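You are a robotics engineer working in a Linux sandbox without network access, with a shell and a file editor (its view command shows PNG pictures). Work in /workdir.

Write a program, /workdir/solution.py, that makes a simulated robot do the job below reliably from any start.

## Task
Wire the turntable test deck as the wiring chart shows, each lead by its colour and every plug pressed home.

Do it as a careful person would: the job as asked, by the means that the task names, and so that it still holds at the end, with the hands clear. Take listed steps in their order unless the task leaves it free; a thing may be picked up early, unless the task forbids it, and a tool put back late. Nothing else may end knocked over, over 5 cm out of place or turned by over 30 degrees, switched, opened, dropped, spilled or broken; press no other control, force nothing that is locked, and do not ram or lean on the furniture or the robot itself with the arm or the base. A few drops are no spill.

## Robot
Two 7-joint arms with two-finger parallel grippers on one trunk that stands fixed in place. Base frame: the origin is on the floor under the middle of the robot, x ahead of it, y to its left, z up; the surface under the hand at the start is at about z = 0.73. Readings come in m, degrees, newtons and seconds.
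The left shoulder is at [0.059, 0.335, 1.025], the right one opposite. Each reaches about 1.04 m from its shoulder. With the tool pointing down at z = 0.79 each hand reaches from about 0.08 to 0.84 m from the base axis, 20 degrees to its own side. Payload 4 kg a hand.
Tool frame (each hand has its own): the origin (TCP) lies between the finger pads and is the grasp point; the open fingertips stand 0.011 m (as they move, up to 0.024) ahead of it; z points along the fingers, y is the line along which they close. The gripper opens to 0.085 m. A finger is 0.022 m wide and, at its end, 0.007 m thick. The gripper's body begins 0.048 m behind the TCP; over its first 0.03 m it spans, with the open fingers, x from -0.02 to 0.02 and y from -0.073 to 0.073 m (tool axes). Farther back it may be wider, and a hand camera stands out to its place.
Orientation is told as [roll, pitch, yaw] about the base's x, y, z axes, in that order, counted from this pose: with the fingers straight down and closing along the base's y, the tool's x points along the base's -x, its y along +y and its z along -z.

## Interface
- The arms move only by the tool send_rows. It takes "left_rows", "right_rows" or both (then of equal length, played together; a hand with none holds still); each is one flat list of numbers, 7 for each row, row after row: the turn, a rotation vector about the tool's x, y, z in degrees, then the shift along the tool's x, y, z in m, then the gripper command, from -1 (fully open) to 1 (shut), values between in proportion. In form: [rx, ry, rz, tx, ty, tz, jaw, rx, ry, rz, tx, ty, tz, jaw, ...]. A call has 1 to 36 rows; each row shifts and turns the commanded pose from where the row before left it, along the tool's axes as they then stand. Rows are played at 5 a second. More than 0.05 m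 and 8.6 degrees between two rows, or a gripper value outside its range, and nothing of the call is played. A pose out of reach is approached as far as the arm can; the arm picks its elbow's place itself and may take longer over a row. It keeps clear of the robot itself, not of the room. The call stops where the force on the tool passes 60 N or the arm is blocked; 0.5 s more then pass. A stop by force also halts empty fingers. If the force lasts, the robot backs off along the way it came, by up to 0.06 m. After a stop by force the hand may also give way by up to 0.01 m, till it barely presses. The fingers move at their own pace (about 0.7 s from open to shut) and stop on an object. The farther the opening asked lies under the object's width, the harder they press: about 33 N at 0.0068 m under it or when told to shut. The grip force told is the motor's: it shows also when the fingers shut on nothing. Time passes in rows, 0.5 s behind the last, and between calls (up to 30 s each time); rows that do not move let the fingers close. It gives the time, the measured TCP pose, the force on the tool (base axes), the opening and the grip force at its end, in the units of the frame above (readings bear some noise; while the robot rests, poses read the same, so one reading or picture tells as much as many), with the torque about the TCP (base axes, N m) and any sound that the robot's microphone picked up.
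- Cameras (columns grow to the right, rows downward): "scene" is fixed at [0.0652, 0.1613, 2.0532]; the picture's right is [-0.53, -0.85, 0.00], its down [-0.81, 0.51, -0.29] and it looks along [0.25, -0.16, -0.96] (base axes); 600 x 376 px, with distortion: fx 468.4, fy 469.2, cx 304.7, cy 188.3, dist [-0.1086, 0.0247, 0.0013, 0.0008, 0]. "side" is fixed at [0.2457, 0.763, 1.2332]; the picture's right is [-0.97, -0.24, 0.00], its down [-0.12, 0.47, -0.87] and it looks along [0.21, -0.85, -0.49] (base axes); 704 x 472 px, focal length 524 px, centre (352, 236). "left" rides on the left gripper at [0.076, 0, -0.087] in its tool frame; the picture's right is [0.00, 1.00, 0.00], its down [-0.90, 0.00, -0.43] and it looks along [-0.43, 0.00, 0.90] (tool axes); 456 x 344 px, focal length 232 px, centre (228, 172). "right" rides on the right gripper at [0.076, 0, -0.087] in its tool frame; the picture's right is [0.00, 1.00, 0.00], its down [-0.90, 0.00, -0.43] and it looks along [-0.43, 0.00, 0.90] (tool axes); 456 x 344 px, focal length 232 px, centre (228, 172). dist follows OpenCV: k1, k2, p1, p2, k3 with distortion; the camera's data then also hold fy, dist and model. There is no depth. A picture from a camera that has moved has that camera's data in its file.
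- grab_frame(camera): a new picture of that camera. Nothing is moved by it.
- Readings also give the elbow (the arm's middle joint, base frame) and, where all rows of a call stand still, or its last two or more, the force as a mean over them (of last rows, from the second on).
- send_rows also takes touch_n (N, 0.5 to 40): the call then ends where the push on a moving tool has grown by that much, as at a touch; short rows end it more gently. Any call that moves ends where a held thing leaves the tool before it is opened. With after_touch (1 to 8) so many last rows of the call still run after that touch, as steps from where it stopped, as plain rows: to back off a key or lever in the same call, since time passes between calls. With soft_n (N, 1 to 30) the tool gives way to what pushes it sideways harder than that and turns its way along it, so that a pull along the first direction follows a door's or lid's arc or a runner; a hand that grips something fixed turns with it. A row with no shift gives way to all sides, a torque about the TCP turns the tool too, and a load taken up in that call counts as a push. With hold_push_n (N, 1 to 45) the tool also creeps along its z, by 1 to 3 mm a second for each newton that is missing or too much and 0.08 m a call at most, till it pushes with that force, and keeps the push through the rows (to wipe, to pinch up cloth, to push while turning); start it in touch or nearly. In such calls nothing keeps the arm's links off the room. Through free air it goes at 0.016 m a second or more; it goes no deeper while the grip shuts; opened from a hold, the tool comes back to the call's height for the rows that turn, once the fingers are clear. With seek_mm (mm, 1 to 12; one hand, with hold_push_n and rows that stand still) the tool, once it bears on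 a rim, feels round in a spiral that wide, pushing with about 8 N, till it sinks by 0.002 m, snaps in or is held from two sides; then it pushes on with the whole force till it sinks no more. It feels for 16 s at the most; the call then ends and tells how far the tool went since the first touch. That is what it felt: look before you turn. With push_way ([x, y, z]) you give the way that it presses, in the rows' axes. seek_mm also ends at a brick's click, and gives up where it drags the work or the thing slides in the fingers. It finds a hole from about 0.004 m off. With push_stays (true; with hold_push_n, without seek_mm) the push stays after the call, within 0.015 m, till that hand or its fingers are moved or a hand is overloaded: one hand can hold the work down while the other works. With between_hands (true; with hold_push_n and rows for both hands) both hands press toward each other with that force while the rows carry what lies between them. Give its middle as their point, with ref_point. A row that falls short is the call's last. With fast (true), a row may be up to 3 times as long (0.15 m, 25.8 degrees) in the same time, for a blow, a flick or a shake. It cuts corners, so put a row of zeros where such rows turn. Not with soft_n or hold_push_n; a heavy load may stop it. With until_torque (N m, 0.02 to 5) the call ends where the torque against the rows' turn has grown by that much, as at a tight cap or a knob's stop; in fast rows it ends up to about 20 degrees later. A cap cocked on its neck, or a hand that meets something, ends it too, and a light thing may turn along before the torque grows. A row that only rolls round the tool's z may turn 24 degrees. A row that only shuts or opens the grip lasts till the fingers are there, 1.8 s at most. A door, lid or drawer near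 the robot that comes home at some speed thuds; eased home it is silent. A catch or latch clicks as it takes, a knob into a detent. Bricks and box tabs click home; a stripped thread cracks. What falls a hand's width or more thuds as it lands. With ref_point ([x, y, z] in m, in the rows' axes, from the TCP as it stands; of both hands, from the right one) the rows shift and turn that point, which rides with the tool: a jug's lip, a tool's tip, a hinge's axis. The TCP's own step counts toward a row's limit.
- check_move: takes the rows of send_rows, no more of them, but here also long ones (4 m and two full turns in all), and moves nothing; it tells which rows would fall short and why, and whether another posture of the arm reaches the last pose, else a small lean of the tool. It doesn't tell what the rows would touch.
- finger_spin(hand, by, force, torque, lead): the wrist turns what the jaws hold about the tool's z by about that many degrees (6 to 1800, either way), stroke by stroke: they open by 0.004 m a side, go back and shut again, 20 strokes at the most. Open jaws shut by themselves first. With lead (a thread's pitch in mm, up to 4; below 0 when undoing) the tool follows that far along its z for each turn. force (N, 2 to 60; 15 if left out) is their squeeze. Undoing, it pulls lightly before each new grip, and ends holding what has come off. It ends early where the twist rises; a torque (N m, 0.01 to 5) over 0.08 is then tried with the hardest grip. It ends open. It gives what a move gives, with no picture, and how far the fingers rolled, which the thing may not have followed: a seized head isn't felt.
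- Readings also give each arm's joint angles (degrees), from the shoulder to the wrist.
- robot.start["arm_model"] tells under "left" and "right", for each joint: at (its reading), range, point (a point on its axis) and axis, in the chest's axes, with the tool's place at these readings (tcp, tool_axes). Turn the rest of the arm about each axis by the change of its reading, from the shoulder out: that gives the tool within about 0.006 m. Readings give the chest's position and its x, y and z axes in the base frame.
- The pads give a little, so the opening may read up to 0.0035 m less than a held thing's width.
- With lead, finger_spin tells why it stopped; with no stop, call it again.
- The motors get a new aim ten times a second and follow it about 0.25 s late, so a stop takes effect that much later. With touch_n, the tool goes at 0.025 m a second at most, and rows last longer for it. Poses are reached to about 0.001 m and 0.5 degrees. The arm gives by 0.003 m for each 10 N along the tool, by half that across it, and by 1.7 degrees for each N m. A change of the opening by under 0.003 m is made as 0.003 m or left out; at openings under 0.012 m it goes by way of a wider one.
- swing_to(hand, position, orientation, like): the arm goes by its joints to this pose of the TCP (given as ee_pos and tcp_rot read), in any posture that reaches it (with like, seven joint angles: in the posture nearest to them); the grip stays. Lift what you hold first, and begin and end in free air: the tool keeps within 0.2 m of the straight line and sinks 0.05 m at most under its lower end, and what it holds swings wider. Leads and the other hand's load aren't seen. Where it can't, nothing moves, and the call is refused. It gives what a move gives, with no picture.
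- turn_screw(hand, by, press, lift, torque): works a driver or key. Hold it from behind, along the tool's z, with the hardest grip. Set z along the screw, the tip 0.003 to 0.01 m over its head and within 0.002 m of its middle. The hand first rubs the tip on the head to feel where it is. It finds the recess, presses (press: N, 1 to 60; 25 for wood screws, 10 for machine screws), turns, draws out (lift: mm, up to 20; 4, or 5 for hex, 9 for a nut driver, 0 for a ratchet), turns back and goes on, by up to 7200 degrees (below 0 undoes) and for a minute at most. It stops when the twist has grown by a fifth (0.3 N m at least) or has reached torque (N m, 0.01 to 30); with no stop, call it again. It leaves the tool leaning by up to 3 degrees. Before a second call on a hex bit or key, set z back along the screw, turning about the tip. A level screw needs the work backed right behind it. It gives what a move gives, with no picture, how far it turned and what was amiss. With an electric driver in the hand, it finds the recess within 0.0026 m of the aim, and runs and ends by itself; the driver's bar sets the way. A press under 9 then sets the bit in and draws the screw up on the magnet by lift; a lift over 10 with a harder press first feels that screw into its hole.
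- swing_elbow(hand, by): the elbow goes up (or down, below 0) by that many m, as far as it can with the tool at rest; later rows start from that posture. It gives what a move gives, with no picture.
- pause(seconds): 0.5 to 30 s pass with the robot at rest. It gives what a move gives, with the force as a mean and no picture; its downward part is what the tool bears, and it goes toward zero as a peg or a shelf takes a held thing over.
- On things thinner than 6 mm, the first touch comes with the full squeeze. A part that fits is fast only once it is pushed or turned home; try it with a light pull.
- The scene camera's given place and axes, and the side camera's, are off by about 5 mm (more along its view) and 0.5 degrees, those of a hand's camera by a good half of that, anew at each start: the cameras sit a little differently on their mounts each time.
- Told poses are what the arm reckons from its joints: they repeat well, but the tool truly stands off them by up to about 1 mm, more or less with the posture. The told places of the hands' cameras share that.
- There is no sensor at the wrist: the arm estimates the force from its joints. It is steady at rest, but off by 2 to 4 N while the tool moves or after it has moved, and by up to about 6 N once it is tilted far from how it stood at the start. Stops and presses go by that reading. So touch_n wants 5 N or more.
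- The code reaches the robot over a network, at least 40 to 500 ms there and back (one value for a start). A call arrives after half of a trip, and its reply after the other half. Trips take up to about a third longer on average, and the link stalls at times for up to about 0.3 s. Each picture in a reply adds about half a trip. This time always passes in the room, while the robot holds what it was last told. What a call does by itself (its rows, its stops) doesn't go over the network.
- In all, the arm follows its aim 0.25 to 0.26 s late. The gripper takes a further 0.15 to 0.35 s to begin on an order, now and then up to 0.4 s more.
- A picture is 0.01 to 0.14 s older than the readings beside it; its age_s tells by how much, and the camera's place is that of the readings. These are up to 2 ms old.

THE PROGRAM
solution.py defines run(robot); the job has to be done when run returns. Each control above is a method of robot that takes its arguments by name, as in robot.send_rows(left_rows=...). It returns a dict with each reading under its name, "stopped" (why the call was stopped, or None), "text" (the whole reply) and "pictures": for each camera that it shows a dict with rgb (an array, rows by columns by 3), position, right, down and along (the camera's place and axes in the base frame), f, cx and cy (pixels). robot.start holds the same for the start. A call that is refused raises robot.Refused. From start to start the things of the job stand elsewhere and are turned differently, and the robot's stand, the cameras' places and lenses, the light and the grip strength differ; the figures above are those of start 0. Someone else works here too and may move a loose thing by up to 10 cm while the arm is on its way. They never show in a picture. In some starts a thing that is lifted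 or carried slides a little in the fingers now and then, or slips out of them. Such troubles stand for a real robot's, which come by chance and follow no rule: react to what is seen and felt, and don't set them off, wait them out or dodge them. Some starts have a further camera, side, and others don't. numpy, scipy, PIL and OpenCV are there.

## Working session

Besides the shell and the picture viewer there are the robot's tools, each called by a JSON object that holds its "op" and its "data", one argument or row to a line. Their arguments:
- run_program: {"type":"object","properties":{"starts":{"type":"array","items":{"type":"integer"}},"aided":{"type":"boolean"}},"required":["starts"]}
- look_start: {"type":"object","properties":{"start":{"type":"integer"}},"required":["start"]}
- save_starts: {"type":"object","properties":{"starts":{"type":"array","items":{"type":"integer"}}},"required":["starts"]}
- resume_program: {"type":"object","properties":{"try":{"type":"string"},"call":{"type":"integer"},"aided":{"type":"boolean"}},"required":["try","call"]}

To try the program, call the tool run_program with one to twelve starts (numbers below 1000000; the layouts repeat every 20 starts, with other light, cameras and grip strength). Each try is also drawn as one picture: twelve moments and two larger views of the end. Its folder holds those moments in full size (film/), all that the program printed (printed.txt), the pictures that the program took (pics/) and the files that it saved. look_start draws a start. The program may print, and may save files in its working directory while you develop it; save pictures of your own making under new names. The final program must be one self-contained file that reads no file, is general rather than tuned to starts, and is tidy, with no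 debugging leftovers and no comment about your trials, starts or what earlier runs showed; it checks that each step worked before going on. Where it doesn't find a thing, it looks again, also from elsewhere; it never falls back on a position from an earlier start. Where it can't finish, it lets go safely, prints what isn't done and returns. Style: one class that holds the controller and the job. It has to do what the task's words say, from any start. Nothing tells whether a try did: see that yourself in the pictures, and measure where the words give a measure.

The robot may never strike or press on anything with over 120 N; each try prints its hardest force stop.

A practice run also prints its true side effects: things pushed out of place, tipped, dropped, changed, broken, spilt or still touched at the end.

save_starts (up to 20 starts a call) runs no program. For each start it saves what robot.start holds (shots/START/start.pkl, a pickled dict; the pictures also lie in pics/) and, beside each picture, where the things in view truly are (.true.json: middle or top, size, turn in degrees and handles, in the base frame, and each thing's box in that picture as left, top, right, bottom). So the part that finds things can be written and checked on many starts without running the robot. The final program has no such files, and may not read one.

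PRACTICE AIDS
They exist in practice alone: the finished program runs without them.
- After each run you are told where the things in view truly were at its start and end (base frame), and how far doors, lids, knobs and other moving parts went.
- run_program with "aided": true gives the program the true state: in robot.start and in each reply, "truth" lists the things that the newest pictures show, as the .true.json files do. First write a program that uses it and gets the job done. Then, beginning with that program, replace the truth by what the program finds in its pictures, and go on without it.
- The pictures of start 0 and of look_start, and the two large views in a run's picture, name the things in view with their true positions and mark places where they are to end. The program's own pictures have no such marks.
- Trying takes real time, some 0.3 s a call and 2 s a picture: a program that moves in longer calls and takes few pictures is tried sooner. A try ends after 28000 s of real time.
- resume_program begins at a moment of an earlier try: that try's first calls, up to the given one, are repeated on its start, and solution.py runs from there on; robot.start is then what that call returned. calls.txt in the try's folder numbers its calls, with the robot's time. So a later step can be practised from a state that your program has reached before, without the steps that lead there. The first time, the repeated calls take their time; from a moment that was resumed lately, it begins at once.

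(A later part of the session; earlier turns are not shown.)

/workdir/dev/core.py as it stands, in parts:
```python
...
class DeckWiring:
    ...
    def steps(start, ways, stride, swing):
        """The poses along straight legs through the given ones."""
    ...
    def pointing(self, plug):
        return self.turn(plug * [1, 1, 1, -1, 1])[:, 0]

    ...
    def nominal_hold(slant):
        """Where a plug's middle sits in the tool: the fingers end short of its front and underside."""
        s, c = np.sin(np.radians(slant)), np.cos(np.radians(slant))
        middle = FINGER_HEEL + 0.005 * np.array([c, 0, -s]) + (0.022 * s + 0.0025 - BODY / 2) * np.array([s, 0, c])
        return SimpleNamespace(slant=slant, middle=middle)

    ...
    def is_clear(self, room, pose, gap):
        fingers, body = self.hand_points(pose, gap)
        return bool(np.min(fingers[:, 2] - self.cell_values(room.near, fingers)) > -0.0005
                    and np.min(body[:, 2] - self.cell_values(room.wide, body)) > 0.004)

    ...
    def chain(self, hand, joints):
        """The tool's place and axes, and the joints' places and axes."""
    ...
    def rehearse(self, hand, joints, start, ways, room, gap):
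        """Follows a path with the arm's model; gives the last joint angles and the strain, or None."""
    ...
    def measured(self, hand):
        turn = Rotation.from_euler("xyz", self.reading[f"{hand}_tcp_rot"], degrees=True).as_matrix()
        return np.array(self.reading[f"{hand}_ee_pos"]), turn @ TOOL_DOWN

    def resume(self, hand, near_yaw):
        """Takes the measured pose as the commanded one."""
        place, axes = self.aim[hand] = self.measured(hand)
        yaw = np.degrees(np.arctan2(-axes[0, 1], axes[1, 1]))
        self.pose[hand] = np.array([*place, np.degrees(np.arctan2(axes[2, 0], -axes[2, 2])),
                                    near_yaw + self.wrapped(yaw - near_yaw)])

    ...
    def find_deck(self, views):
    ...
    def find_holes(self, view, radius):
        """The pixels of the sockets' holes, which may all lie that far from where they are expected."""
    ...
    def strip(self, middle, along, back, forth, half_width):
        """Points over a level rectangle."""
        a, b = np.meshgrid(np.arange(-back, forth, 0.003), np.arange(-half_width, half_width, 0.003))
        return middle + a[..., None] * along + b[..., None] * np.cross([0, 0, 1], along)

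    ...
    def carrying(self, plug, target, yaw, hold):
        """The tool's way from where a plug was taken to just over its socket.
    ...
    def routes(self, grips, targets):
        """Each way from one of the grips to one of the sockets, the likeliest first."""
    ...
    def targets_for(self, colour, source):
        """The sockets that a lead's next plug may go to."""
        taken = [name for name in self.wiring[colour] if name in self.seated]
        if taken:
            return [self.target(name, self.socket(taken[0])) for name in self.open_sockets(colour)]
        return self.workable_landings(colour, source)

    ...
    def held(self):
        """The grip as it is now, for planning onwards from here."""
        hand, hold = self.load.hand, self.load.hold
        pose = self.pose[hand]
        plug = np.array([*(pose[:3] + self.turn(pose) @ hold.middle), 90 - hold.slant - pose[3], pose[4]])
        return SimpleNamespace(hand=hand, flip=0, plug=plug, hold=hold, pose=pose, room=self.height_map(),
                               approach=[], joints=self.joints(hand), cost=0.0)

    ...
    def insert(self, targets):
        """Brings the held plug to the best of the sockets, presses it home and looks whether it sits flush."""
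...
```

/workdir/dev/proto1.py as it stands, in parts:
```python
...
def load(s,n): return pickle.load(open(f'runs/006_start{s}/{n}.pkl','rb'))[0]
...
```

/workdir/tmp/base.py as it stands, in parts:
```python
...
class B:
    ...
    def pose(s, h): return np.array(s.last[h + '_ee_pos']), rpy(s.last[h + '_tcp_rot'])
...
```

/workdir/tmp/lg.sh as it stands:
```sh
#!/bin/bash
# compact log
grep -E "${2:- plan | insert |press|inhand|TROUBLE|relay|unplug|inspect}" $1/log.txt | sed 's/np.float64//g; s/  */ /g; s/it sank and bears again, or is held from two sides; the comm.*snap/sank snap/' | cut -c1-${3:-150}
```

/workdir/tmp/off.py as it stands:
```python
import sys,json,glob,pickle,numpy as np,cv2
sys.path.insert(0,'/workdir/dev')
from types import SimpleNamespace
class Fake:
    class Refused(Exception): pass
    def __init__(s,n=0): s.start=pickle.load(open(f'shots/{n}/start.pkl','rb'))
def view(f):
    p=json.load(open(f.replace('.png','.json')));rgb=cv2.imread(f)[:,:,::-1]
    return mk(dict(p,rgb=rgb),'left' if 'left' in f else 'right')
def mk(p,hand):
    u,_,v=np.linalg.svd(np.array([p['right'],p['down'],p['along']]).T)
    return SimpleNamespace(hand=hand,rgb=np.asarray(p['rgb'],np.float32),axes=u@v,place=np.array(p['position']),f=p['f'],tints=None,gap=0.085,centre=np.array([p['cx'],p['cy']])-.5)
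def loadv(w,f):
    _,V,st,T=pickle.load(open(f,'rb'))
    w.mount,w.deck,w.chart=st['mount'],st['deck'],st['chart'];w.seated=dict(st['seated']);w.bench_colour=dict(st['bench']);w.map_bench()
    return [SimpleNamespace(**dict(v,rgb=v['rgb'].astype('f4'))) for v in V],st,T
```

```bash
cd /workdir && python - <<'EOF'
import glob,re
n=0;bad=[]
for f in sorted(glob.glob('runs/0(18|19)*/log.txt')+glob.glob('runs/018*/log.txt')+glob.glob('runs/019*/log.txt')+glob.glob('runs/02[01]*/log.txt')):
    L=[re.sub(r' +',' ',l.strip()) for l in open(f)]
    for i,l in enumerate(L):
        if ' inhand ' in l:
            seq=[]
            for m in L[i+1:]:
                if re.search(r'\] (press|push|higher)',m): seq.append(re.sub(r'^\[\d+ \d+\] ','',m).replace('it sank and bears again, or is held from','S')[:62])
                elif re.search(r'\] (heard)',m): continue
                else: break
            n+=1
            if seq and 'snap' not in seq[0]: bad.append((f[5:17],l.split('inhand')[1],seq))
print(n,len(bad))
for b in bad: print(b[0],b[1],'\n     ',' | '.join(b[2])[:330])
EOF
```

```text
329 46
018_start10/  err [ 0.2 -0.5 2. ] yaw 0 tilt 0 
      press OUT None [-1.7 -0.8 5.1] -0.7 0.0079 | push OUT snap [ 0. 0. -24.] | higher OUT | push OUT None [ 0.3 0.2 -24. ]
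018_start10/  err [ 1.2 -1.3 -1. ] yaw 2 tilt 1 
      press N None [-2. 0.7 5.3] -1.5 0.0072 | push N snap [ 0.8 0.7 -1.6] : the force on the tool changed by | higher N | push N None [ -0.3 -0.1 -24. ]
018_start15/  err [ 2.1 -0.5 0. ] yaw 0 tilt 0 
      press IN None [0.4 0.9 5.2] -1.4 0.0078 | push IN snap [ 0. 0. -24.] | higher IN | push IN None [ -0.1 0.1 -24. ]
018_start6/l  err [ 2.1 -2.3 0. ] yaw -1 tilt 2 
      press A None [-0.5 2. 5.4] -1.4 0.005 | push A snap [-0.7 0.7 0.5] : the force on the tool changed by  | higher A | push A None [ 1.3 -0.4 -1.6] the force on the tool changed by 
018_start7/l  err [-2. 1.6 -2. ] yaw -1 tilt 31 
      press L None [ 9.9 -2.8 -0.5] -9.0 -0.0003 it sank and bears a | press L None [10.2 -2.7 -2.1] -8.7 -0.0019 it sank and bears a
018_start7/l  err [ 0.3 -0.4 -1. ] yaw 0 tilt 0 
      press A None [-0.4 1.3 5.3] -0.7 0.0083 | push A snap [-0.1 0.6 -3.2] : the force on the tool changed by | higher A | push A None [ 0. -0.1 -24. ]
019_start128  err [-1.3 0.9 0. ] yaw 0 tilt 3 
      press NO None [-1.3 -0.3 5.4] -1.0 0.0089 | push NO True [-0.5, -1.2, 2.5] 0.0
019_start128  err [-0.3 1.9 1. ] yaw 0 tilt 1 
      press NO None [ 0.1 -1.2 2.7] -3.9 0.005 it sank and bears aga | push NO False [-2.5, -1.0, 1.6] 0.0 | press NO None [-0.9 -2.4 5. ] -9.6 0.0065 it sank and bears ag | push NO False [-3.5, -2.9, 4.1] 0.0
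019_start128  err [ 0.7 -0.1 0. ] yaw 0 tilt 1 
      press NO None [-0.4 0.7 5.6] -1.0 0.0077 | push NO False [-2.4, 0.4, 0.3] 0.0 | press NO None [-0.3 0.5 5.6] -0.9 0.0077 | push NO False [-2.3, 0.1, 1.3] 0.0
019_start152  err [-2.1 -0.6 -4. ] yaw -1 tilt 5 
      press IN None [-0.1 -1. 3.4] -8.0 0.0059 S | push IN True [0.4, 2.2, -1.8] 0.0
019_start152  err [-1. 0.1 1. ] yaw 0 tilt 3 
      press N None [-5.3 -1.8 6.1] -1.1 0.0077 | push N False [-10.4, -0.5, 31.4] 13.8 | press N None [-10.8 -9.1 -12. ] -8.7 -0.0119
019_start152  err [ 1. -1.9 -1. ] yaw 0 tilt 4 
      press N None [ 0. -4.7 2.9] -8.6 0.0033 S | push N False [-5.5, 1.8, 37.3] 18.2 | higher N | push N False [0.4, 2.6, -1.5] 0.0 | press N None [0.7 0.6 1. ] 1.0 0.0089 | push N False [1.5, 2.6, 1.8] 0.0
019_start152  err [1. 0.1 1. ] yaw 0 tilt 4 
      press N None [-0.3 -0.3 2.8] -3.1 0.0059 it sank and bears aga | push N True [-1.7, 0.3, -1.7] 0.0
019_start173  err [-1.5 -0.7 2. ] yaw 1 tilt 1 
      press OUT None [-0.4 0.3 4.6] -0.5 0.0079 | push OUT True [-0.1, 1.9, 0.7] 0.0
019_start173  err [ 1.9 -2.8 2. ] yaw 0 tilt 24 
      press A None [-0.8 8.8 4.8] -1.8 0.0082 it sank and bears agai | push A False [-1.5, -2.4, 0.9] 0.0 | press A None [-0.8 9.3 1.7] -2.6 0.005 it sank and bears again
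019_start173  err [0.5 0.3 0. ] yaw 1 tilt 3 
      press NO None [0.3 0. 1.6] -5.1 0.0043 it sank and bears again | push NO True [-3.3, -0.7, -0.1] 0.0
019_start173  err [-2.1 0.2 -3. ] yaw -1 tilt 0 
      press A None [-2.9 -0.3 -0. ] -7.8 -0.0002 S | push A False [-0.7, 4.2, -0.5] 0.0 | higher A | push A True [1.3, 5.1, 0.2] 0.0
019_start258  err [-0.5 0. 0. ] yaw 0 tilt 5 
      press L None [-1.5 1.1 3.8] -4.2 0.0066 it sank and bears agai | push L False [-2.0, -2.5, 2.8] 0.0 | press L snap [-0.4 -0.3 0.7] -2.6 0.0038 it sank and bears aga
019_start279  err [-2.7 -0.9 -3. ] yaw 0 tilt 1 
      press NO None [ 1.8 -1.9 -6.1] -8.8 -0.006 it sank and bears a | push NO False [-9.6, -5.4, 30.4] 17.0 | higher NO | push NO True [-5.5, -5.7, 27.3] 14.8
020_start300  err [-0. 0.1 1.1] yaw -38 tilt 4 
      press COM None [ 2.7 -0.2 1.2] -9.8 0.0019 it sank and bears a | push COM False [0.1, -0.9, 1.0] 0.0 | higher COM | push COM False [-5.3, -8.2, 29.3] 17.3 | press COM None [ 0. 0.5 -5.6] -4.1 0.0002 it sank and bears ag | push COM False [-8.8, -5.5, 32.9] 18.0 | higher COM | push COM True [-9.1, -8.0, 32.1] 18.6
020_start302  err [0.5 0.2 0.1] yaw -1 tilt 1 
      press NO None [-0.2 0.6 4.8] 0.7 0.0073 | push NO True [-3.3, -1.9, 0.6] 0.0
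020_start303  err [ 3.8 -4.4 0.6] yaw -26 tilt 17 
      press A None [-0. 8. 2.9] -4.5 0.0047 it sank and bears again, | push A False [2.1, 1.6, -2.2] 0.0 | press A None [-0.7 7.7 0.7] -2.0 0.0028 it sank and bears agai | push A False [1.4, 1.5, -1.4] 0.0
020_start303  err [ 3.4 -0.5 -1.3] yaw -1 tilt 14 
      press A None [ 3.5 -1.7 4.3] -9.3 0.0049 it sank and bears aga | push A True [0.3, 0.2, 1.2] 0.0 | higher A | push A False [0.4, 2.9, 0.4] 0.0
020_start309  err [-0.4 -0.8 0.6] yaw 0 tilt 0 
      press OUT None [ 0.4 -1.4 3.1] -2.3 0.0058 | push OUT True [-0.9, 3.3, 6.4] 0.0
020_start310  err [-0.4 0.2 -0.7] yaw 0 tilt 4 
      press L None [-0.2 0.2 1.8] -3.2 0.004 S | push L False [-5.6, 6.1, 0.5] 0.0 | press L snap [ 0.8 -0. -0. ] -3.5 0.0022 S
020_start313  err [-0.2 -0.6 -0.8] yaw 0 tilt 2 
      press N None [-2. -1.3 3.3] -8.6 0.0051 S | push N False [-6.6, -0.9, -4.0] 0.0 | higher N | push N True [-8.5, 2.0, 33.6] 14.8
020_start316  err [-0.3 0.5 -1.3] yaw 0 tilt 1 
      press L None [-0.7 -0.5 0.9] -9.2 0.0025 S | push L True [0.8, -0.5, -2.1] 0.0 | higher L | push L False [-3.9, 2.0, 34.5] 16.3
021_start321  err [-0.5 0.7 -1.1] yaw 1 tilt 1 
      press OUT None [-1.1 0.5 4.7] -0.5 0.007 | push OUT True [-9.9, -3.8, 38.1] 21.3 | higher OUT | push OUT False [-2.8, -1.9, 1.3] 0.0
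021_start321  err [-0.4 0.2 0.7] yaw 1 tilt 1 
      press A None [-1.3 0.3 6.4] -1.8 0.0081 | push A False [-0.5, 1.1, 4.4] 0.0 | press A None [-2.7 -0.3 4.1] -9.4 0.0051 S | push A False [-0.5, 2.9, 5.6] 0.0
021_start321  err [-0.9 0.2 -0.5] yaw 0 tilt 4 
      press A None [-1.8 1.9 3.6] -8.0 0.0058 it sank and bears agai | push A False [-0.5, -0.3, 2.2] 0.0 | press A snap [-0.1 0.1 -1.3] -5.8 0.0013 it sank and bears aga
021_start324  err [-0.4 1. 0.8] yaw 0 tilt 1 
      press OUT None [-4.1 5.1 5.4] -1.4 0.0073 | push OUT False [-12.3, 9.5, 36.8] 18.6 | press OUT None [-4.1 6.9 -7.9] -4.2 -0.0064 S | push OUT False [-6.5, 6.3, 29.3] 14.8
021_start324  err [0.1 0.4 0.1] yaw -1 tilt 2 
      press COM None [ 0.2 -0.4 1.8] -9.3 0.0045 S | push COM True [-10.8, 5.2, 31.4] 20.6 | higher COM | push COM False [-8.3, 6.9, 23.9] 16.5
021_start324  err [ 0.7 0.1 -0.1] yaw 1 tilt 0 
      press IN None [-0.1 1. 4.8] -0.9 0.0073 | push IN True [-4.5, -0.1, 6.7] 0.0 | higher IN | push IN False [-10.7, 4.6, 35.6] 16.8
021_start326  err [-2.2 -0.6 0.1] yaw -1 tilt 12 
      press OUT None [-7. 0.8 1.5] -0.4 0.0043 | push OUT False [-8.4, 4.5, 35.1] 20.4 | press OUT None [-14.1 -0.8 -17.7] -2.0 -0.0152 S
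021_start326  err [-0.3 -0.7 0.1] yaw 0 tilt 5 
      press IN None [-2.9 -0.4 5.7] -1.3 0.0075 | push IN False [-1.5, 0.4, 4.0] 0.0 | higher IN | push IN False [-10.4, 2.4, 32.4] 16.1 | press IN None [-3.2 -0.9 -7.1] -3.9 -0.0002 | push IN False [-9.1, 4.1, 33.4] 16.6 | higher IN | push IN False [-9.3, 3.5, 32.7] 17.7
021_start327  err [-1.2 -0.3 0.4] yaw 0 tilt 4 
      press B None [-1.8 0.4 5.6] -1.0 0.0075 | push B True [-0.9, 0.6, 1.3] 0.0
021_start331  err [ 1. -0.5 0.1] yaw -0 tilt 1 
      press L None [0.2 0.9 4.7] -1.4 0.0074 | push L True [-0.2, 2.6, 0.9] 0.0 | higher L | push L False [-4.9, 1.2, 35.6] 17.1
021_start331  err [-0.2 -0.4 0.3] yaw -2 tilt 1 
      press N None [0.8 0.2 5.7] 1.1 0.0085 | push N True [-0.4, 0.6, -0.4] 0.0 | higher N | push N False [-6.3, 4.5, 34.7] 16.9
021_start334  err [0.1 0.5 0.4] yaw 0 tilt 1 
      press OUT None [-0.8 0.4 3.8] -0.7 0.0067 | push OUT True [-10.0, 5.2, 34.2] 18.4 | higher OUT | push OUT False [-7.0, 3.6, 25.8] 14.0
021_start334  err [-0.3 0.9 0.4] yaw 0 tilt 0 
      press B None [-2.2 0.2 5.9] -0.5 0.009 | push B False [-11.8, -0.5, 32.0] 19.5 | higher B | push B False [-10.3, -4.0, 29.7] 16.7 | press B None [-1.2 0.5 -6.7] -7.6 0.0001 it sank and bears aga | push B False [-6.3, -3.6, 28.9] 17.0 | higher B | push B False [-7.4, -4.3, 29.7] 16.9
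021_start335  err [ 0.7 -0.9 -0.3] yaw 0 tilt 3 
      press IN None [-0.3 -0.4 2. ] -3.4 0.0036 S | push IN True [2.1, 3.1, -2.6] 0.0
021_start337  err [ 0.5 -0.3 -0.3] yaw -0 tilt 3 
      press L None [0.2 0.1 3.2] -9.4 0.0057 it sank and bears again | push L True [-3.4, -4.5, 33.3] 21.2 | higher L | push L False [-5.4, -7.5, 30.3] 20.3
021_start337  err [ 0.5 -0.5 0.7] yaw -43 tilt 2 
      press IN None [-0.4 0.5 2.6] -0.3 0.0058 | push IN False [-8.0, 5.3, 33.9] 20.4 | higher IN | push IN True [-8.8, 5.0, 28.9] 17.8
021_start337  err [ 0.2 -1. 0.1] yaw -1 tilt 1 
      press B None [-1.4 1.2 4. ] -8.6 0.0056 it sank and bears agai | push B True [-2.8, -1.4, -1.2] 0.0 | higher B | push B False [-10.4, -4.2, 29.1] 16.0
021_start338  err [ 3.6 3.3 -2.6] yaw 0 tilt 15 
      press L None [-8.4 3.7 -0.9] -2.5 0.0009 S | press L None [-2.6 -7.5 1.9] -1.2 0.0039 S | push L False [-0.9, 1.7, 2.8] 0.0
021_start339  err [-0.2 -0.6 0.8] yaw -1 tilt 1 
      press N None [-1.3 -0.9 2.3] -8.6 0.0032 S | push N False [-1.6, 0.3, -0.3] 0.0 | press N snap [-1.6 -0.3 -0. ] -8.8 0.0009 S | higher N | push N False [-8.5, 0.7, 36.7] 16.7
```

```bash
cd /workdir && awk '$2>1055 && $2<1130' runs/021_start334/calls.txt | tr '\n' ';'; cat > solution.py <<'EOF'
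import numpy as np, cv2
def show(robot,tag):
    r=robot.grab_frame(camera=HAND)
    p=np.array(r[HAND+'_ee_pos'])
    cv2.imwrite(f'probe_{tag}.png',np.asarray(r['pictures'][HAND]['rgb'])[...,::-1])
    T=[t for t in r['truth'] if 'plug' in t['name']]
    t=min(T,key=lambda t:np.linalg.norm(np.array(t['centre'])-p))
    print(tag,t['name'],t['centre'],'tilt',t['tilt'],'tcp',p,r[HAND+'_tcp_rot'],r[HAND+'_wrist_force'],r[HAND+'_finger_gap'],r[HAND+'_finger_force'])
def run(robot):
    global HAND
    HAND=min(('left','right'),key=lambda h:robot.start[h+'_ee_pos'][2])
    print(robot.start['text'][:300])
    show(robot,'a')
EOF
```

```text
605 1058.2 s send_rows;606 1059.6 s send_rows;607 1060.7 s send_rows;608 1060.9 s grab_frame;609 1078.5 s send_rows;610 1080.7 s send_rows;611 1082.0 s send_rows;612 1084.9 s send_rows;613 1086.6 s send_rows;614 1088.8 s send_rows;615 1090.3 s send_rows;616 1092.0 s send_rows;617 1094.1 s send_rows;618 1095.8 s send_rows;619 1098.1 s send_rows;620 1099.6 s send_rows;621 1109.5 s send_rows;622 1111.6 s send_rows;623 1113.3 s send_rows;624 1115.0 s send_rows;625 1116.5 s send_rows;626 1118.5 s send_rows;627 1120.6 s send_rows;628 1122.3 s send_rows;629 1124.6 s send_rows;630 1126.1 s send_rows;631 1129.6 s check_move;
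```

{"op": "resume_program", "data": {
  "try": "021_start334",
  "call": 609,
  "aided": true
}}

```text
start 334: the program crashed; ended at 1079 s after 1 calls; force stops 0; side effects: blue wire b is still touched; picture: runs/022_start334/film.png
truly, at the start (base frame, m): black lead middle [0.414, -0.132, 0.733]; black plug middle [0.318, -0.121, 0.736], turned -75.0 degrees; black plug middle [0.33, -0.164, 0.736], turned -75.0 degrees; red lead middle [0.389, 0.293, 0.733]; red plug middle [0.306, 0.337, 0.736], turned -104.0 degrees; red plug middle [0.295, 0.294, 0.736], turned -104.0 degrees; yellow lead middle [0.379, 0.165, 0.738]; yellow plug middle [0.327, 0.168, 0.736], turned -120.0 degrees; yellow plug middle [0.306, 0.13, 0.736], turned -120.0 degrees; blue lead middle [0.453, -0.284, 0.733]; blue plug middle [0.359, -0.281, 0.736], turned -78.0 degrees; blue plug middle [0.368, -0.324, 0.736], turned -78.0 degrees; scrap tray middle [0.469, 0.565, 0.742], turned -90.0 degrees; wiring chart middle [0.75, 0.059, 0.863], turned -74.0 degrees; display lens middle [0.369, -0.4, 0.737], turned -85.0 degrees
truly, at the end (base frame, m): black lead middle [0.511, 0.2, 0.82]; black plug middle [0.544, 0.158, 0.767], turned -61.0 degrees; black plug middle [0.454, 0.155, 0.767], turned 121.0 degrees; red lead middle [0.566, 0.058, 0.84]; red plug middle [0.544, 0.086, 0.767], turned -44.0 degrees; red plug middle [0.526, 0.005, 0.767], turned -149.0 degrees; yellow lead middle [0.503, -0.074, 0.785]; yellow plug middle [0.527, -0.035, 0.767], turned 31.0 degrees; yellow plug middle [0.454, -0.075, 0.767], turned -137.0 degrees; blue lead middle [0.439, -0.076, 0.79]; blue plug middle [0.368, -0.187, 0.736], turned 109.0 degrees; blue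 plug middle [0.453, 0.025, 0.772], turned -146.0 degrees; wiring chart middle [0.75, 0.059, 0.863], turned -74.0 degrees; rack hook middle [0.442, 0.712, 0.762], turned -90.0 degrees; scrap tray middle [0.469, 0.565, 0.742], turned -90.0 degrees; charred hook middle [0.542, 0.712, 0.762], turned -90.0 degrees
clock: 1078.5
left_ee_pos: [0.2046, 0.6302, 1.0004]
left_tcp_rot: [0.1, -0.1, 75.9]
left_wrist_force: [-2.4, 1.1, -1.4]
left_mean force: [-2.45, 1.4, -1.21]
left_torque: [-0.26, -0.38, -0.18]
left_finger_gap: 0.0853
left_finger_force: 0.0
left_joint angles: [-97.7, 9.3, -38.3, 107.5, 6.5, 65.2, 161.
Traceback (most recent call last):
  File "solution.py", line 13, in run
    show(robot,'a')
    ~~~~^^^^^^^^^^^
  File "solution.py", line 4, in show
    p=np.array(r[HAND+'_ee_pos'])
               ~^^^^^^^^^^^^^^^^
KeyError: 'right_ee_pos'
```

```bash
cd /workdir && cat > tmp/probe.py <<'EOF'
import numpy as np, cv2
from scipy.spatial.transform import Rotation
def show(robot,tag,s):
    r=robot.grab_frame(camera=HAND)
    p=np.array(s[HAND+'_ee_pos'])
    cv2.imwrite(f'probe_{tag}.png',np.asarray(r['pictures'][HAND]['rgb'])[...,::-1])
    T=[t for t in r['truth'] if 'plug' in t['name']]
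    t=min(T,key=lambda t:np.linalg.norm(np.array(t['centre'])-p))
    print(tag,t['centre'],'tilt',t['tilt'],'tcp',p,s[HAND+'_tcp_rot'],s[HAND+'_wrist_force'],s[HAND+'_torque'],s[HAND+'_finger_gap'],s[HAND+'_finger_force'],s.get('heard'),str(s.get('stopped'))[:60])
def axes(s):
    return Rotation.from_euler("xyz", s[HAND+"_tcp_rot"], degrees=True).as_matrix()@np.diag([-1.,1,-1])
def send(robot,rows,**k):
    return robot.send_rows(**{HAND+'_rows':[float(v) for r in rows for v in r]},**k)
def begin(robot):
    global HAND
    HAND=min(('left','right'),key=lambda h:robot.start[h+'_ee_pos'][2])
    show(robot,'start',robot.start)
    return robot.start
EOF
cat tmp/probe.py > solution.py; cat >> solution.py <<'EOF'
def run(robot):
    s=begin(robot)
    down=[float(v) for v in axes(s).T@[0,0,-1]]
    for f in (15,25,32,40,45):
        s=send(robot,[[0]*6+[1]]*8,push_way=down,hold_push_n=f)
        show(robot,f'p{f}',s)
        if 'snap' in str(s.get('heard')): break
EOF
```

```text
(no output)
```

{"op": "resume_program", "data": {
  "try": "021_start334",
  "call": 609,
  "aided": true
}}

```text
start 334: the program ran to its end; ended at 1084 s after 5 calls; force stops 0; side effects: blue wire b is still touched; picture: runs/023_start334/film.png
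truly, at the start (base frame, m): black lead middle [0.414, -0.132, 0.733]; black plug middle [0.318, -0.121, 0.736], turned -75.0 degrees; black plug middle [0.33, -0.164, 0.736], turned -75.0 degrees; red lead middle [0.389, 0.293, 0.733]; red plug middle [0.306, 0.337, 0.736], turned -104.0 degrees; red plug middle [0.295, 0.294, 0.736], turned -104.0 degrees; yellow lead middle [0.379, 0.165, 0.738]; yellow plug middle [0.327, 0.168, 0.736], turned -120.0 degrees; yellow plug middle [0.306, 0.13, 0.736], turned -120.0 degrees; blue lead middle [0.453, -0.284, 0.733]; blue plug middle [0.359, -0.281, 0.736], turned -78.0 degrees; blue plug middle [0.368, -0.324, 0.736], turned -78.0 degrees; scrap tray middle [0.469, 0.565, 0.742], turned -90.0 degrees; wiring chart middle [0.75, 0.059, 0.863], turned -74.0 degrees; display lens middle [0.369, -0.4, 0.737], turned -85.0 degrees
truly, at the end (base frame, m): black lead middle [0.511, 0.2, 0.82]; black plug middle [0.544, 0.158, 0.767], turned -61.0 degrees; black plug middle [0.454, 0.155, 0.767], turned 121.0 degrees; red lead middle [0.566, 0.058, 0.84]; red plug middle [0.544, 0.086, 0.767], turned -44.0 degrees; red plug middle [0.526, 0.005, 0.767], turned -149.0 degrees; yellow lead middle [0.503, -0.074, 0.785]; yellow plug middle [0.527, -0.035, 0.767], turned 31.0 degrees; yellow plug middle [0.454, -0.075, 0.767], turned -137.0 degrees; blue lead middle [0.439, -0.076, 0.788]; blue plug middle [0.368, -0.187, 0.736], turned 108.0 degrees; blue plug middle [0.454, 0.025, 0.767], turned -146.0 degrees; wiring chart middle [0.75, 0.059, 0.863], turned -74.0 degrees; rack hook middle [0.442, 0.712, 0.762], turned -90.0 degrees; scrap tray middle [0.469, 0.565, 0.742], turned -90.0 degrees; charred hook middle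 [0.542, 0.712, 0.762], turned -90.0 degrees
start [0.453, 0.025, 0.772] tilt 2 tcp [0.4404 0.0436 0.7889] [2.6, -58.7, -58.9] [-0.2, 1.4, 6.9] [-0.56, 0.15, -0.57] 0.0121 33.5 None None
p15 [0.453, 0.025, 0.772] tilt 2 tcp [0.4404 0.0439 0.7886] [2.8, -59.1, -59.2] [-1.8, 0.8, 13.8] [-0.73, 0.09, -0.63] 0.0121 33.5 None None
p25 [0.454, 0.025, 0.767] tilt 2 tcp [0.4408 0.0441 0.7837] [3.1, -59.5, -59.6] [-4.3, -1.8, 24.4] [-0.84, 0.0, -0.25] 0.0121 33.9 snap None
```

```bash
cd /workdir && cat tmp/probe.py > solution.py; cat >> solution.py <<'EOF'
def run(robot):
    s=begin(robot)
    down=[float(v) for v in axes(s).T@[0,0,-1]]
    for f,n in ((8,8),(20,8),(32,8)):
        t=s['clock']
        s=send(robot,[[0]*6+[1]]*n,push_way=down,hold_push_n=f)
        show(robot,f'p{f}',s); print(round(s['clock']-t,1),[l for l in s['text'].split('\n') if not l.startswith(('left','right','chest','clock'))])
    s=send(robot,[[0]*6+[1]]*4); show(robot,'still',s)
    s=send(robot,[[0]*6+[0.48]]*4); show(robot,'open',s)
    s=send(robot,[[0]*6+[0.48]]*4); show(robot,'open',s)
EOF
```

```text
(no output)
```

{"op": "resume_program", "data": {
  "try": "021_start334",
  "call": 608,
  "aided": true
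}}

```text
start 334: the program ran to its end; ended at 1075 s after 13 calls; force stops 0; side effects: none; picture: runs/024_start334/film.png
truly, at the start (base frame, m): black lead middle [0.414, -0.132, 0.733]; black plug middle [0.318, -0.121, 0.736], turned -75.0 degrees; black plug middle [0.33, -0.164, 0.736], turned -75.0 degrees; red lead middle [0.389, 0.293, 0.733]; red plug middle [0.306, 0.337, 0.736], turned -104.0 degrees; red plug middle [0.295, 0.294, 0.736], turned -104.0 degrees; yellow lead middle [0.379, 0.165, 0.738]; yellow plug middle [0.327, 0.168, 0.736], turned -120.0 degrees; yellow plug middle [0.306, 0.13, 0.736], turned -120.0 degrees; blue lead middle [0.453, -0.284, 0.733]; blue plug middle [0.359, -0.281, 0.736], turned -78.0 degrees; blue plug middle [0.368, -0.324, 0.736], turned -78.0 degrees; scrap tray middle [0.469, 0.565, 0.742], turned -90.0 degrees; wiring chart middle [0.75, 0.059, 0.863], turned -74.0 degrees; display lens middle [0.369, -0.4, 0.737], turned -85.0 degrees
truly, at the end (base frame, m): black lead middle [0.511, 0.2, 0.82]; black plug middle [0.544, 0.158, 0.767], turned -61.0 degrees; black plug middle [0.454, 0.155, 0.767], turned 121.0 degrees; red lead middle [0.566, 0.058, 0.84]; red plug middle [0.544, 0.086, 0.767], turned -44.0 degrees; red plug middle [0.526, 0.005, 0.767], turned -149.0 degrees; yellow lead middle [0.503, -0.074, 0.785]; yellow plug middle [0.527, -0.035, 0.767], turned 31.0 degrees; yellow plug middle [0.454, -0.075, 0.767], turned -137.0 degrees; blue lead middle [0.437, -0.074, 0.789]; blue plug middle [0.368, -0.187, 0.736], turned 110.0 degrees; blue plug middle [0.454, 0.026, 0.767], turned -152.0 degrees; wiring chart middle [0.75, 0.059, 0.863], turned -74.0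 degrees; rack hook middle [0.442, 0.712, 0.762], turned -90.0 degrees; scrap tray middle [0.469, 0.565, 0.742], turned -90.0 degrees; charred hook middle [0.542, 0.712, 0.762], turned -90.0 degrees
start [0.455, 0.025, 0.78] tilt 0 tcp [0.4442 0.0443 0.7973] [-0.3, -58.4, -59.6] [0.6, 1.4, -2.3] [-0.45, 0.09, -0.19] 0.0121 33.5 None None
p8 [0.455, 0.025, 0.775] tilt 0 tcp [0.4438 0.0446 0.7925] [0.1, -58.8, -60.1] [-0.7, 0.9, 8.5] [-0.43, 0.1, -0.19] 0.0121 33.5 None None
2.6 []
p20 [0.455, 0.026, 0.775] tilt 1 tcp [0.4436 0.045  0.7922] [0.4, -59.4, -60.5] [-3.8, 0.1, 20.0] [-0.73, 0.01, -0.31] 0.0121 33.3 None None
2.6 []
p32 [0.454, 0.026, 0.767] tilt 4 tcp [0.4424 0.046  0.7827] [0.0, -59.5, -60.2] [-5.5, 1.8, 20.3] [-0.84, -0.11, -0.24] 0.0121 33.4 snap None
2.6 ['heard: snap']
still [0.454, 0.026, 0.767] tilt 4 tcp [0.4424 0.0459 0.7827] [0.0, -59.2, -60.3] [-6.2, -0.1, 19.5] [-0.67, 0.08, -0.31] 0.0121 33.9 None None
open [0.454, 0.026, 0.767] tilt 3 tcp [0.4423 0.0458 0.7827] [0.0, -59.2, -60.3] [0.6, 1.2, -0.8] [-0.28, 0.09, -0.16] 0.022 0.1 None None
open [0.454, 0.026, 0.767] tilt 3 tcp [0.4423 0.0458 0.7827] [0.0, -59.2, -60.3] [0.7, 1.1, -0.9] [-0.28, 0.09, -0.17] 0.022 0.0 None None
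```

```bash
cd /workdir && awk '$2>1268 && $2<1283' runs/021_start331/calls.txt | tr '\n' ';'; echo; awk '$2>848 && $2<860' runs/021_start339/calls.txt | tr '\n' ';'; echo; tmp/lg.sh runs/021_start337 "plan|TROUBLE|hover|inspect" | grep -B3 "out of reach"; cat > tmp/cal.py <<'EOF'
import sys; sys.path.insert(0,'tmp')
from off import *
import core
w=core.DeckWiring(Fake()); w.note=lambda *a:print(*a)
fs=sorted(glob.glob(sys.argv[1]+'/pics/*.png'))
fs=[f for f in fs if not f.split('/')[-1].startswith('000')][:int(sys.argv[2])]
V=[view(f) for f in fs]
w.deck,sc=w.find_deck(V[:2]); print(w.deck,sc)
for f,v in zip(fs[2:],V[2:]): print(f[-14:],len(w.find_holes(v,0.026)))
ims=[v.rgb.astype('u1') for v in V]
while len(ims)%3: ims.append(0*ims[0])
cv2.imwrite('tmp/s.png',np.vstack([np.hstack(ims[i:i+3]) for i in range(0,len(ims),3)])[...,::-1])
EOF
python tmp/cal.py runs/021_start334 9; awk '$2<50' runs/021_start334/calls.txt | tr '\n' ';'
```

```text
658 1270.5 s send_rows;659 1270.8 s grab_frame;660 1272.5 s send_rows;661 1274.6 s send_rows;662 1276.7 s send_rows;663 1278.2 s send_rows;664 1280.1 s send_rows;665 1282.3 s send_rows;
432 849.4 s send_rows;433 849.8 s grab_frame;434 851.5 s send_rows;435 853.3 s send_rows;436 855.4 s send_rows;437 859.2 s send_rows;
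[757 989] hover [ 0.4 -0.9 -0. 0. -0.2] 0.85 err [ 0.4 -1.7 -0. ] yaw -2 tilt 90
[816 1084] TROUBLE black the fingers are 0.0 mm apart, so they hold no plug
[888 1154] inspect black [ 0.5892 0.1545 0.7389 5.1454 -3.5706] [0.8, 0.65] err [-0.8 -1.2 -0.6] yaw 2 tilt 87
[924 1193] TROUBLE black the socket is out of reach
[0.495 0.044 0.   ] 1.5224530965432008
/020_right.png 9
/023_right.png 6
/027_right.png 8
/031_right.png 9
s/033_left.png 5
/036_right.png 9
s/042_left.png 9
1 1.6 s send_rows;2 1.8 s grab_frame;3 3.4 s send_rows;4 3.5 s grab_frame;5 6.3 s check_move;6 10.6 s send_rows;7 14.3 s swing_to;8 15.4 s send_rows;9 15.7 s check_move;10 19.9 s send_rows;11 28.4 s swing_to;12 29.5 s send_rows;13 29.7 s check_move;14 34.8 s send_rows;15 35.0 s grab_frame;16 35.4 s check_move;17 38.6 s send_rows;18 38.8 s grab_frame;19 39.1 s check_move;20 42.4 s send_rows;21 42.6 s grab_frame;22 43.0 s check_move;23 47.9 s send_rows;24 48.1 s grab_frame;
```

View /workdir/tmp/s.png

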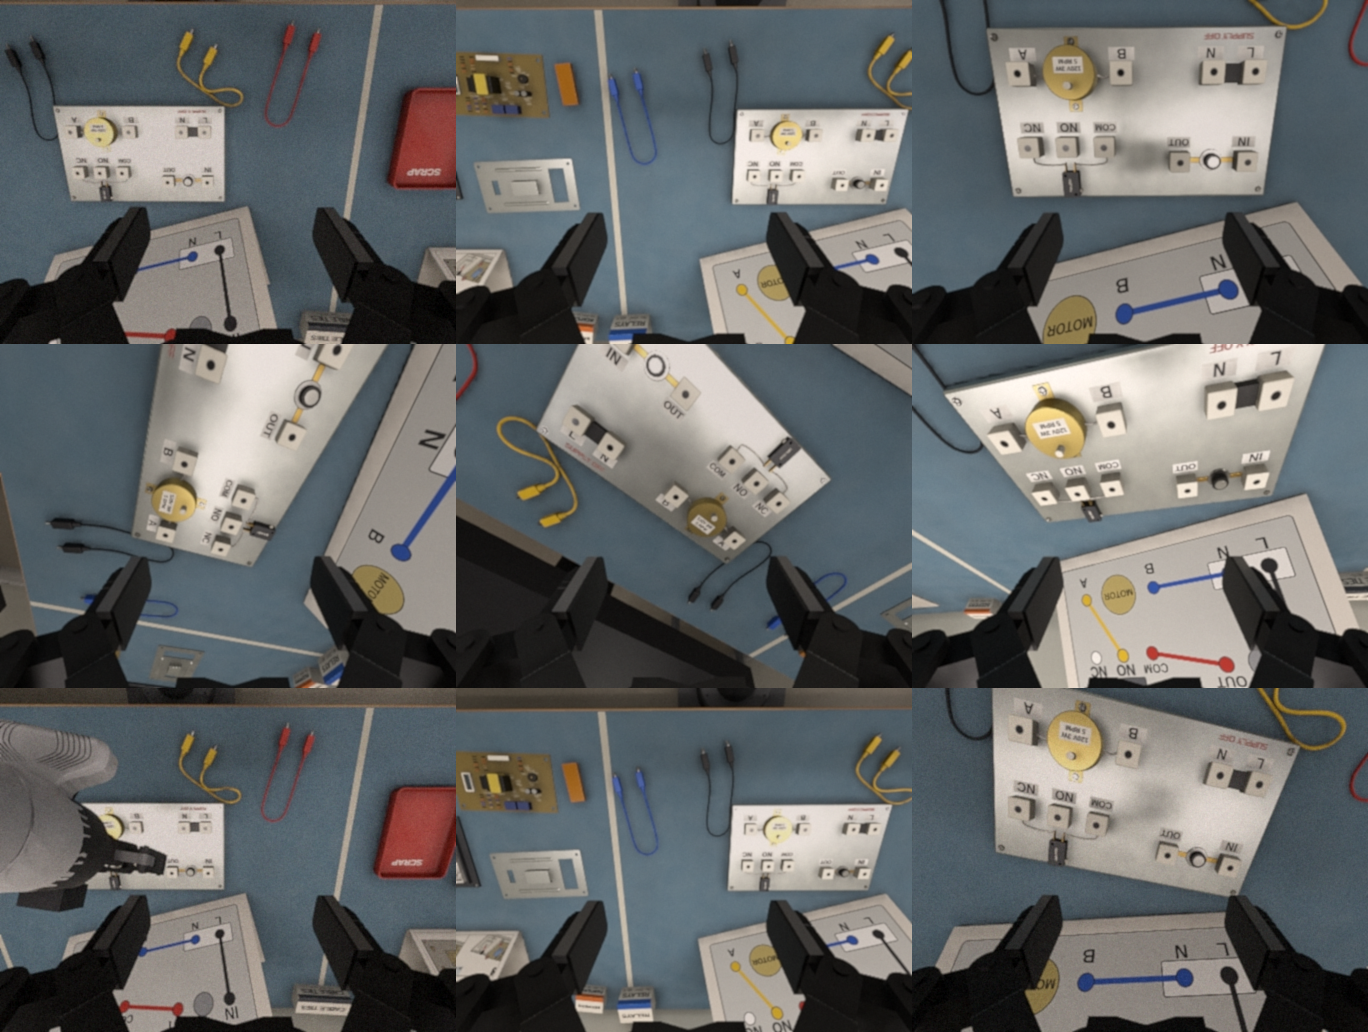

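```bash
cd /workdir && cat > solution.py <<'EOF'
import pickle
def run(robot):
    s={k:v for k,v in robot.start.items() if k!='pictures'}
    pickle.dump(s,open('state.pkl','wb'))
    print([k for k in s if 'arm' in k],s['left_joint angles'],s['left_elbow'],s['right_joint angles'],s['right_elbow'])
EOF
```

```text
(no output)
```

{"op": "resume_program", "data": {
  "try": "021_start331",
  "call": 662
}}

```text
start 331: the program ran to its end; ended at 1277 s after 0 calls; force stops 0; side effects: blue wire b is still touched; picture: runs/025_start331/film.png
truly, at the start (base frame, m): black lead middle [0.434, -0.233, 0.733]; black plug middle [0.338, -0.238, 0.736], turned -59.0 degrees; black plug middle [0.361, -0.276, 0.736], turned -59.0 degrees; red lead middle [0.344, 0.171, 0.733]; red plug middle [0.258, 0.196, 0.736], turned -102.0 degrees; red plug middle [0.249, 0.153, 0.736], turned -102.0 degrees; yellow lead middle [0.498, 0.128, 0.733]; yellow plug middle [0.43, 0.189, 0.736], turned -122.0 degrees; yellow plug middle [0.406, 0.152, 0.736], turned -122.0 degrees; blue lead middle [0.336, -0.322, 0.733]; blue plug middle [0.251, -0.282, 0.736], turned -102.0 degrees; blue plug middle [0.242, -0.325, 0.736], turned -102.0 degrees; wiring chart middle [0.666, 0.057, 0.863], turned -94.0 degrees; display lens middle [0.319, -0.5, 0.737], turned -85.0 degrees
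truly, at the end (base frame, m): black lead middle [0.476, 0.09, 0.799]; black plug middle [0.404, 0.055, 0.767], turned -149.0 degrees; black plug middle [0.494, 0.058, 0.767], turned -75.0 degrees; red lead middle [0.526, -0.072, 0.812]; red plug middle [0.494, -0.014, 0.767], turned 164.0 degrees; red plug middle [0.476, -0.095, 0.768], turned -105.0 degrees; yellow lead middle [0.45, -0.182, 0.832]; yellow plug middle [0.477, -0.135, 0.767], turned -44.0 degrees; yellow plug middle [0.404, -0.175, 0.767], turned 108.0 degrees; blue lead middle [0.359, -0.117, 0.775]; blue plug middle [0.404, -0.075, 0.767], turned -166.0 degrees; blue plug middle [0.328, -0.043, 0.74], turned -121.0 degrees; circuit board middle [0.319, -0.635, 0.742], turned -92.0 degrees; display lens middle [0.319, -0.5, 0.737], turned -85.0 degrees; wiring chart middle [0.666, 0.057, 0.863], turned -94.0 degrees; backing plate middle [0.504, -0.605, 0.736], turned -88.0 degrees
['arm_model'] [86.4, 51.8, 38.4, 95.8, -21.2, 49.3, -103.3] [0.088, -0.0022, 1.2818] [-114.9, 14.6, -61.0, 106.9, 13.6, 66.7, 153.3] [0.0101, -0.4181, 1.4331]
```

```bash
cd /workdir && ls runs/021_start331/*hover* | tail -5; cat > tmp/oor.py <<'EOF'
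import sys; sys.path.insert(0,'tmp')
from off import *
import core
np.set_printoptions(suppress=True,precision=3,linewidth=200)
S=pickle.load(open('runs/025_start331/state.pkl','rb'))
class R(Fake):
    def __init__(s): s.start=S
w=core.DeckWiring(R()); w.note=lambda *a:print(*a)
f=sorted(glob.glob('runs/021_start331/*hover*'))[-4]
V,st,T=loadv(w,f); w.wiring=st['wiring']
w.resume('left',240)
print(w.pose['left'])
plug=np.array([0.3259,-0.047,0.7434,29.7,240.1])
place,axes=w.measured('left')
middle,along=axes.T@(plug[:3]-place),axes.T@w.pointing(plug)
hold=SimpleNamespace(slant=np.degrees(np.arctan2(along[0],along[2])),middle=middle*[1,0,1]);print(hold,w.nominal_hold(45))
w.load=SimpleNamespace(hand='left',hold=hold,colour='blue')
g=w.held(); targets=w.targets_for('blue',plug[:3])
rs=w.routes([g],targets); print([(r.yaw,round(r.cost,1)) for r in rs])
for r in rs[:3]:
    ways=w.carrying(g.plug,r.target,r.yaw,g.hold)
    P=w.steps(g.pose,ways,0.04,10); j=g.joints; last=g.pose
    for p in P:
        o=w.rehearse('left',j,last,[p],g.room,core.THICK)
        if not o: print('fail at',p,w.is_clear(g.room,p,core.THICK),np.degrees(j),w.chain('left',j)[2][3]); break
        j=o[0]; last=p
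    else: print('ok')
print(np.degrees(w.arms['left'].limits))
EOF
python tmp/oor.py
```

```text
runs/021_start331/v050_hover.pkl
runs/021_start331/v053_hover.pkl
runs/021_start331/v056_hover.pkl
runs/021_start331/v059_hover.pkl
runs/021_start331/v062_hover.pkl
[  0.325  -0.049   0.768  15.2   240.3  ]
namespace(slant=np.float64(45.09984977163816), middle=array([-0.004,  0.   ,  0.024])) namespace(slant=45, middle=array([-0.004,  0.   ,  0.024]))
[(30, np.float64(2.8)), (15, np.float64(2.9)), (75, np.float64(3.2)), (90, np.float64(3.6)), (0, np.float64(3.8)), (150, np.float64(4.3)), (-15, np.float64(5.3)), (105, np.float64(5.4)), (270, np.float64(7.2))]
fail at [  0.325  -0.049   0.788  15.2   240.3  ] True [  86.4   51.8   38.4   95.8  -21.2   49.3 -103.3] [ 0.088 -0.002  1.282]
fail at [  0.325  -0.049   0.788  15.2   240.3  ] True [  86.4   51.8   38.4   95.8  -21.2   49.3 -103.3] [ 0.088 -0.002  1.282]
fail at [  0.325  -0.049   0.788  15.2   240.3  ] True [  86.4   51.8   38.4   95.8  -21.2   49.3 -103.3] [ 0.088 -0.002  1.282]
[[-173. -124. -173.    4. -173. -115. -173.]
 [ 173.  124.  173.  143.  173.  115.  173.]]
```

```bash
cd /workdir && cat > tmp/moved.py <<'EOF'
import sys; sys.path.insert(0,'tmp')
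from off import *
import core
for d in sorted(glob.glob('runs/01[089]_*')+glob.glob('runs/02[01]_*')):
    first={};touched=set();out=[]
    for f in sorted(glob.glob(d+'/v*.pkl')):
        try: _,V,st,T=pickle.load(open(f,'rb'))
        except Exception as e: continue
        if not T: continue
        for t in T:
            n=t['name']
            if 'plug' in n or n.split()[0] in touched or sum(u['name']==n for u in T)>1: continue
            c=np.array(t['centre'])
            if n in first and np.linalg.norm(c-first[n])>0.012: out.append((f[-15:-4],n,np.round(c-first[n],3).tolist()))
            first[n]=c
        if 'hover' in f: touched.add(st['colour'])
    print(d[5:],out)
EOF
python tmp/moved.py 2>&1 | cut -c1-250 | grep -v '\[\]$'
```

```text
010_start1 [('1/v014_over', 'blue lead', [-0.05, 0.279, 0.008])]
018_start7 [('v020_survey', 'blue lead', [-0.007, 0.016, 0.0]), ('v024_survey', 'blue lead', [0.022, -0.041, -0.001])]
019_start107 [('7/v019_over', 'blue lead', [0.05, 0.008, -0.001])]
021_start321 [('1/v020_over', 'blue lead', [-0.042, 0.409, 0.002]), ('1/v031_over', 'blue lead', [-0.031, 0.016, 0.0])]
021_start327 [('7/v019_over', 'blue lead', [0.051, 0.007, -0.001])]
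```

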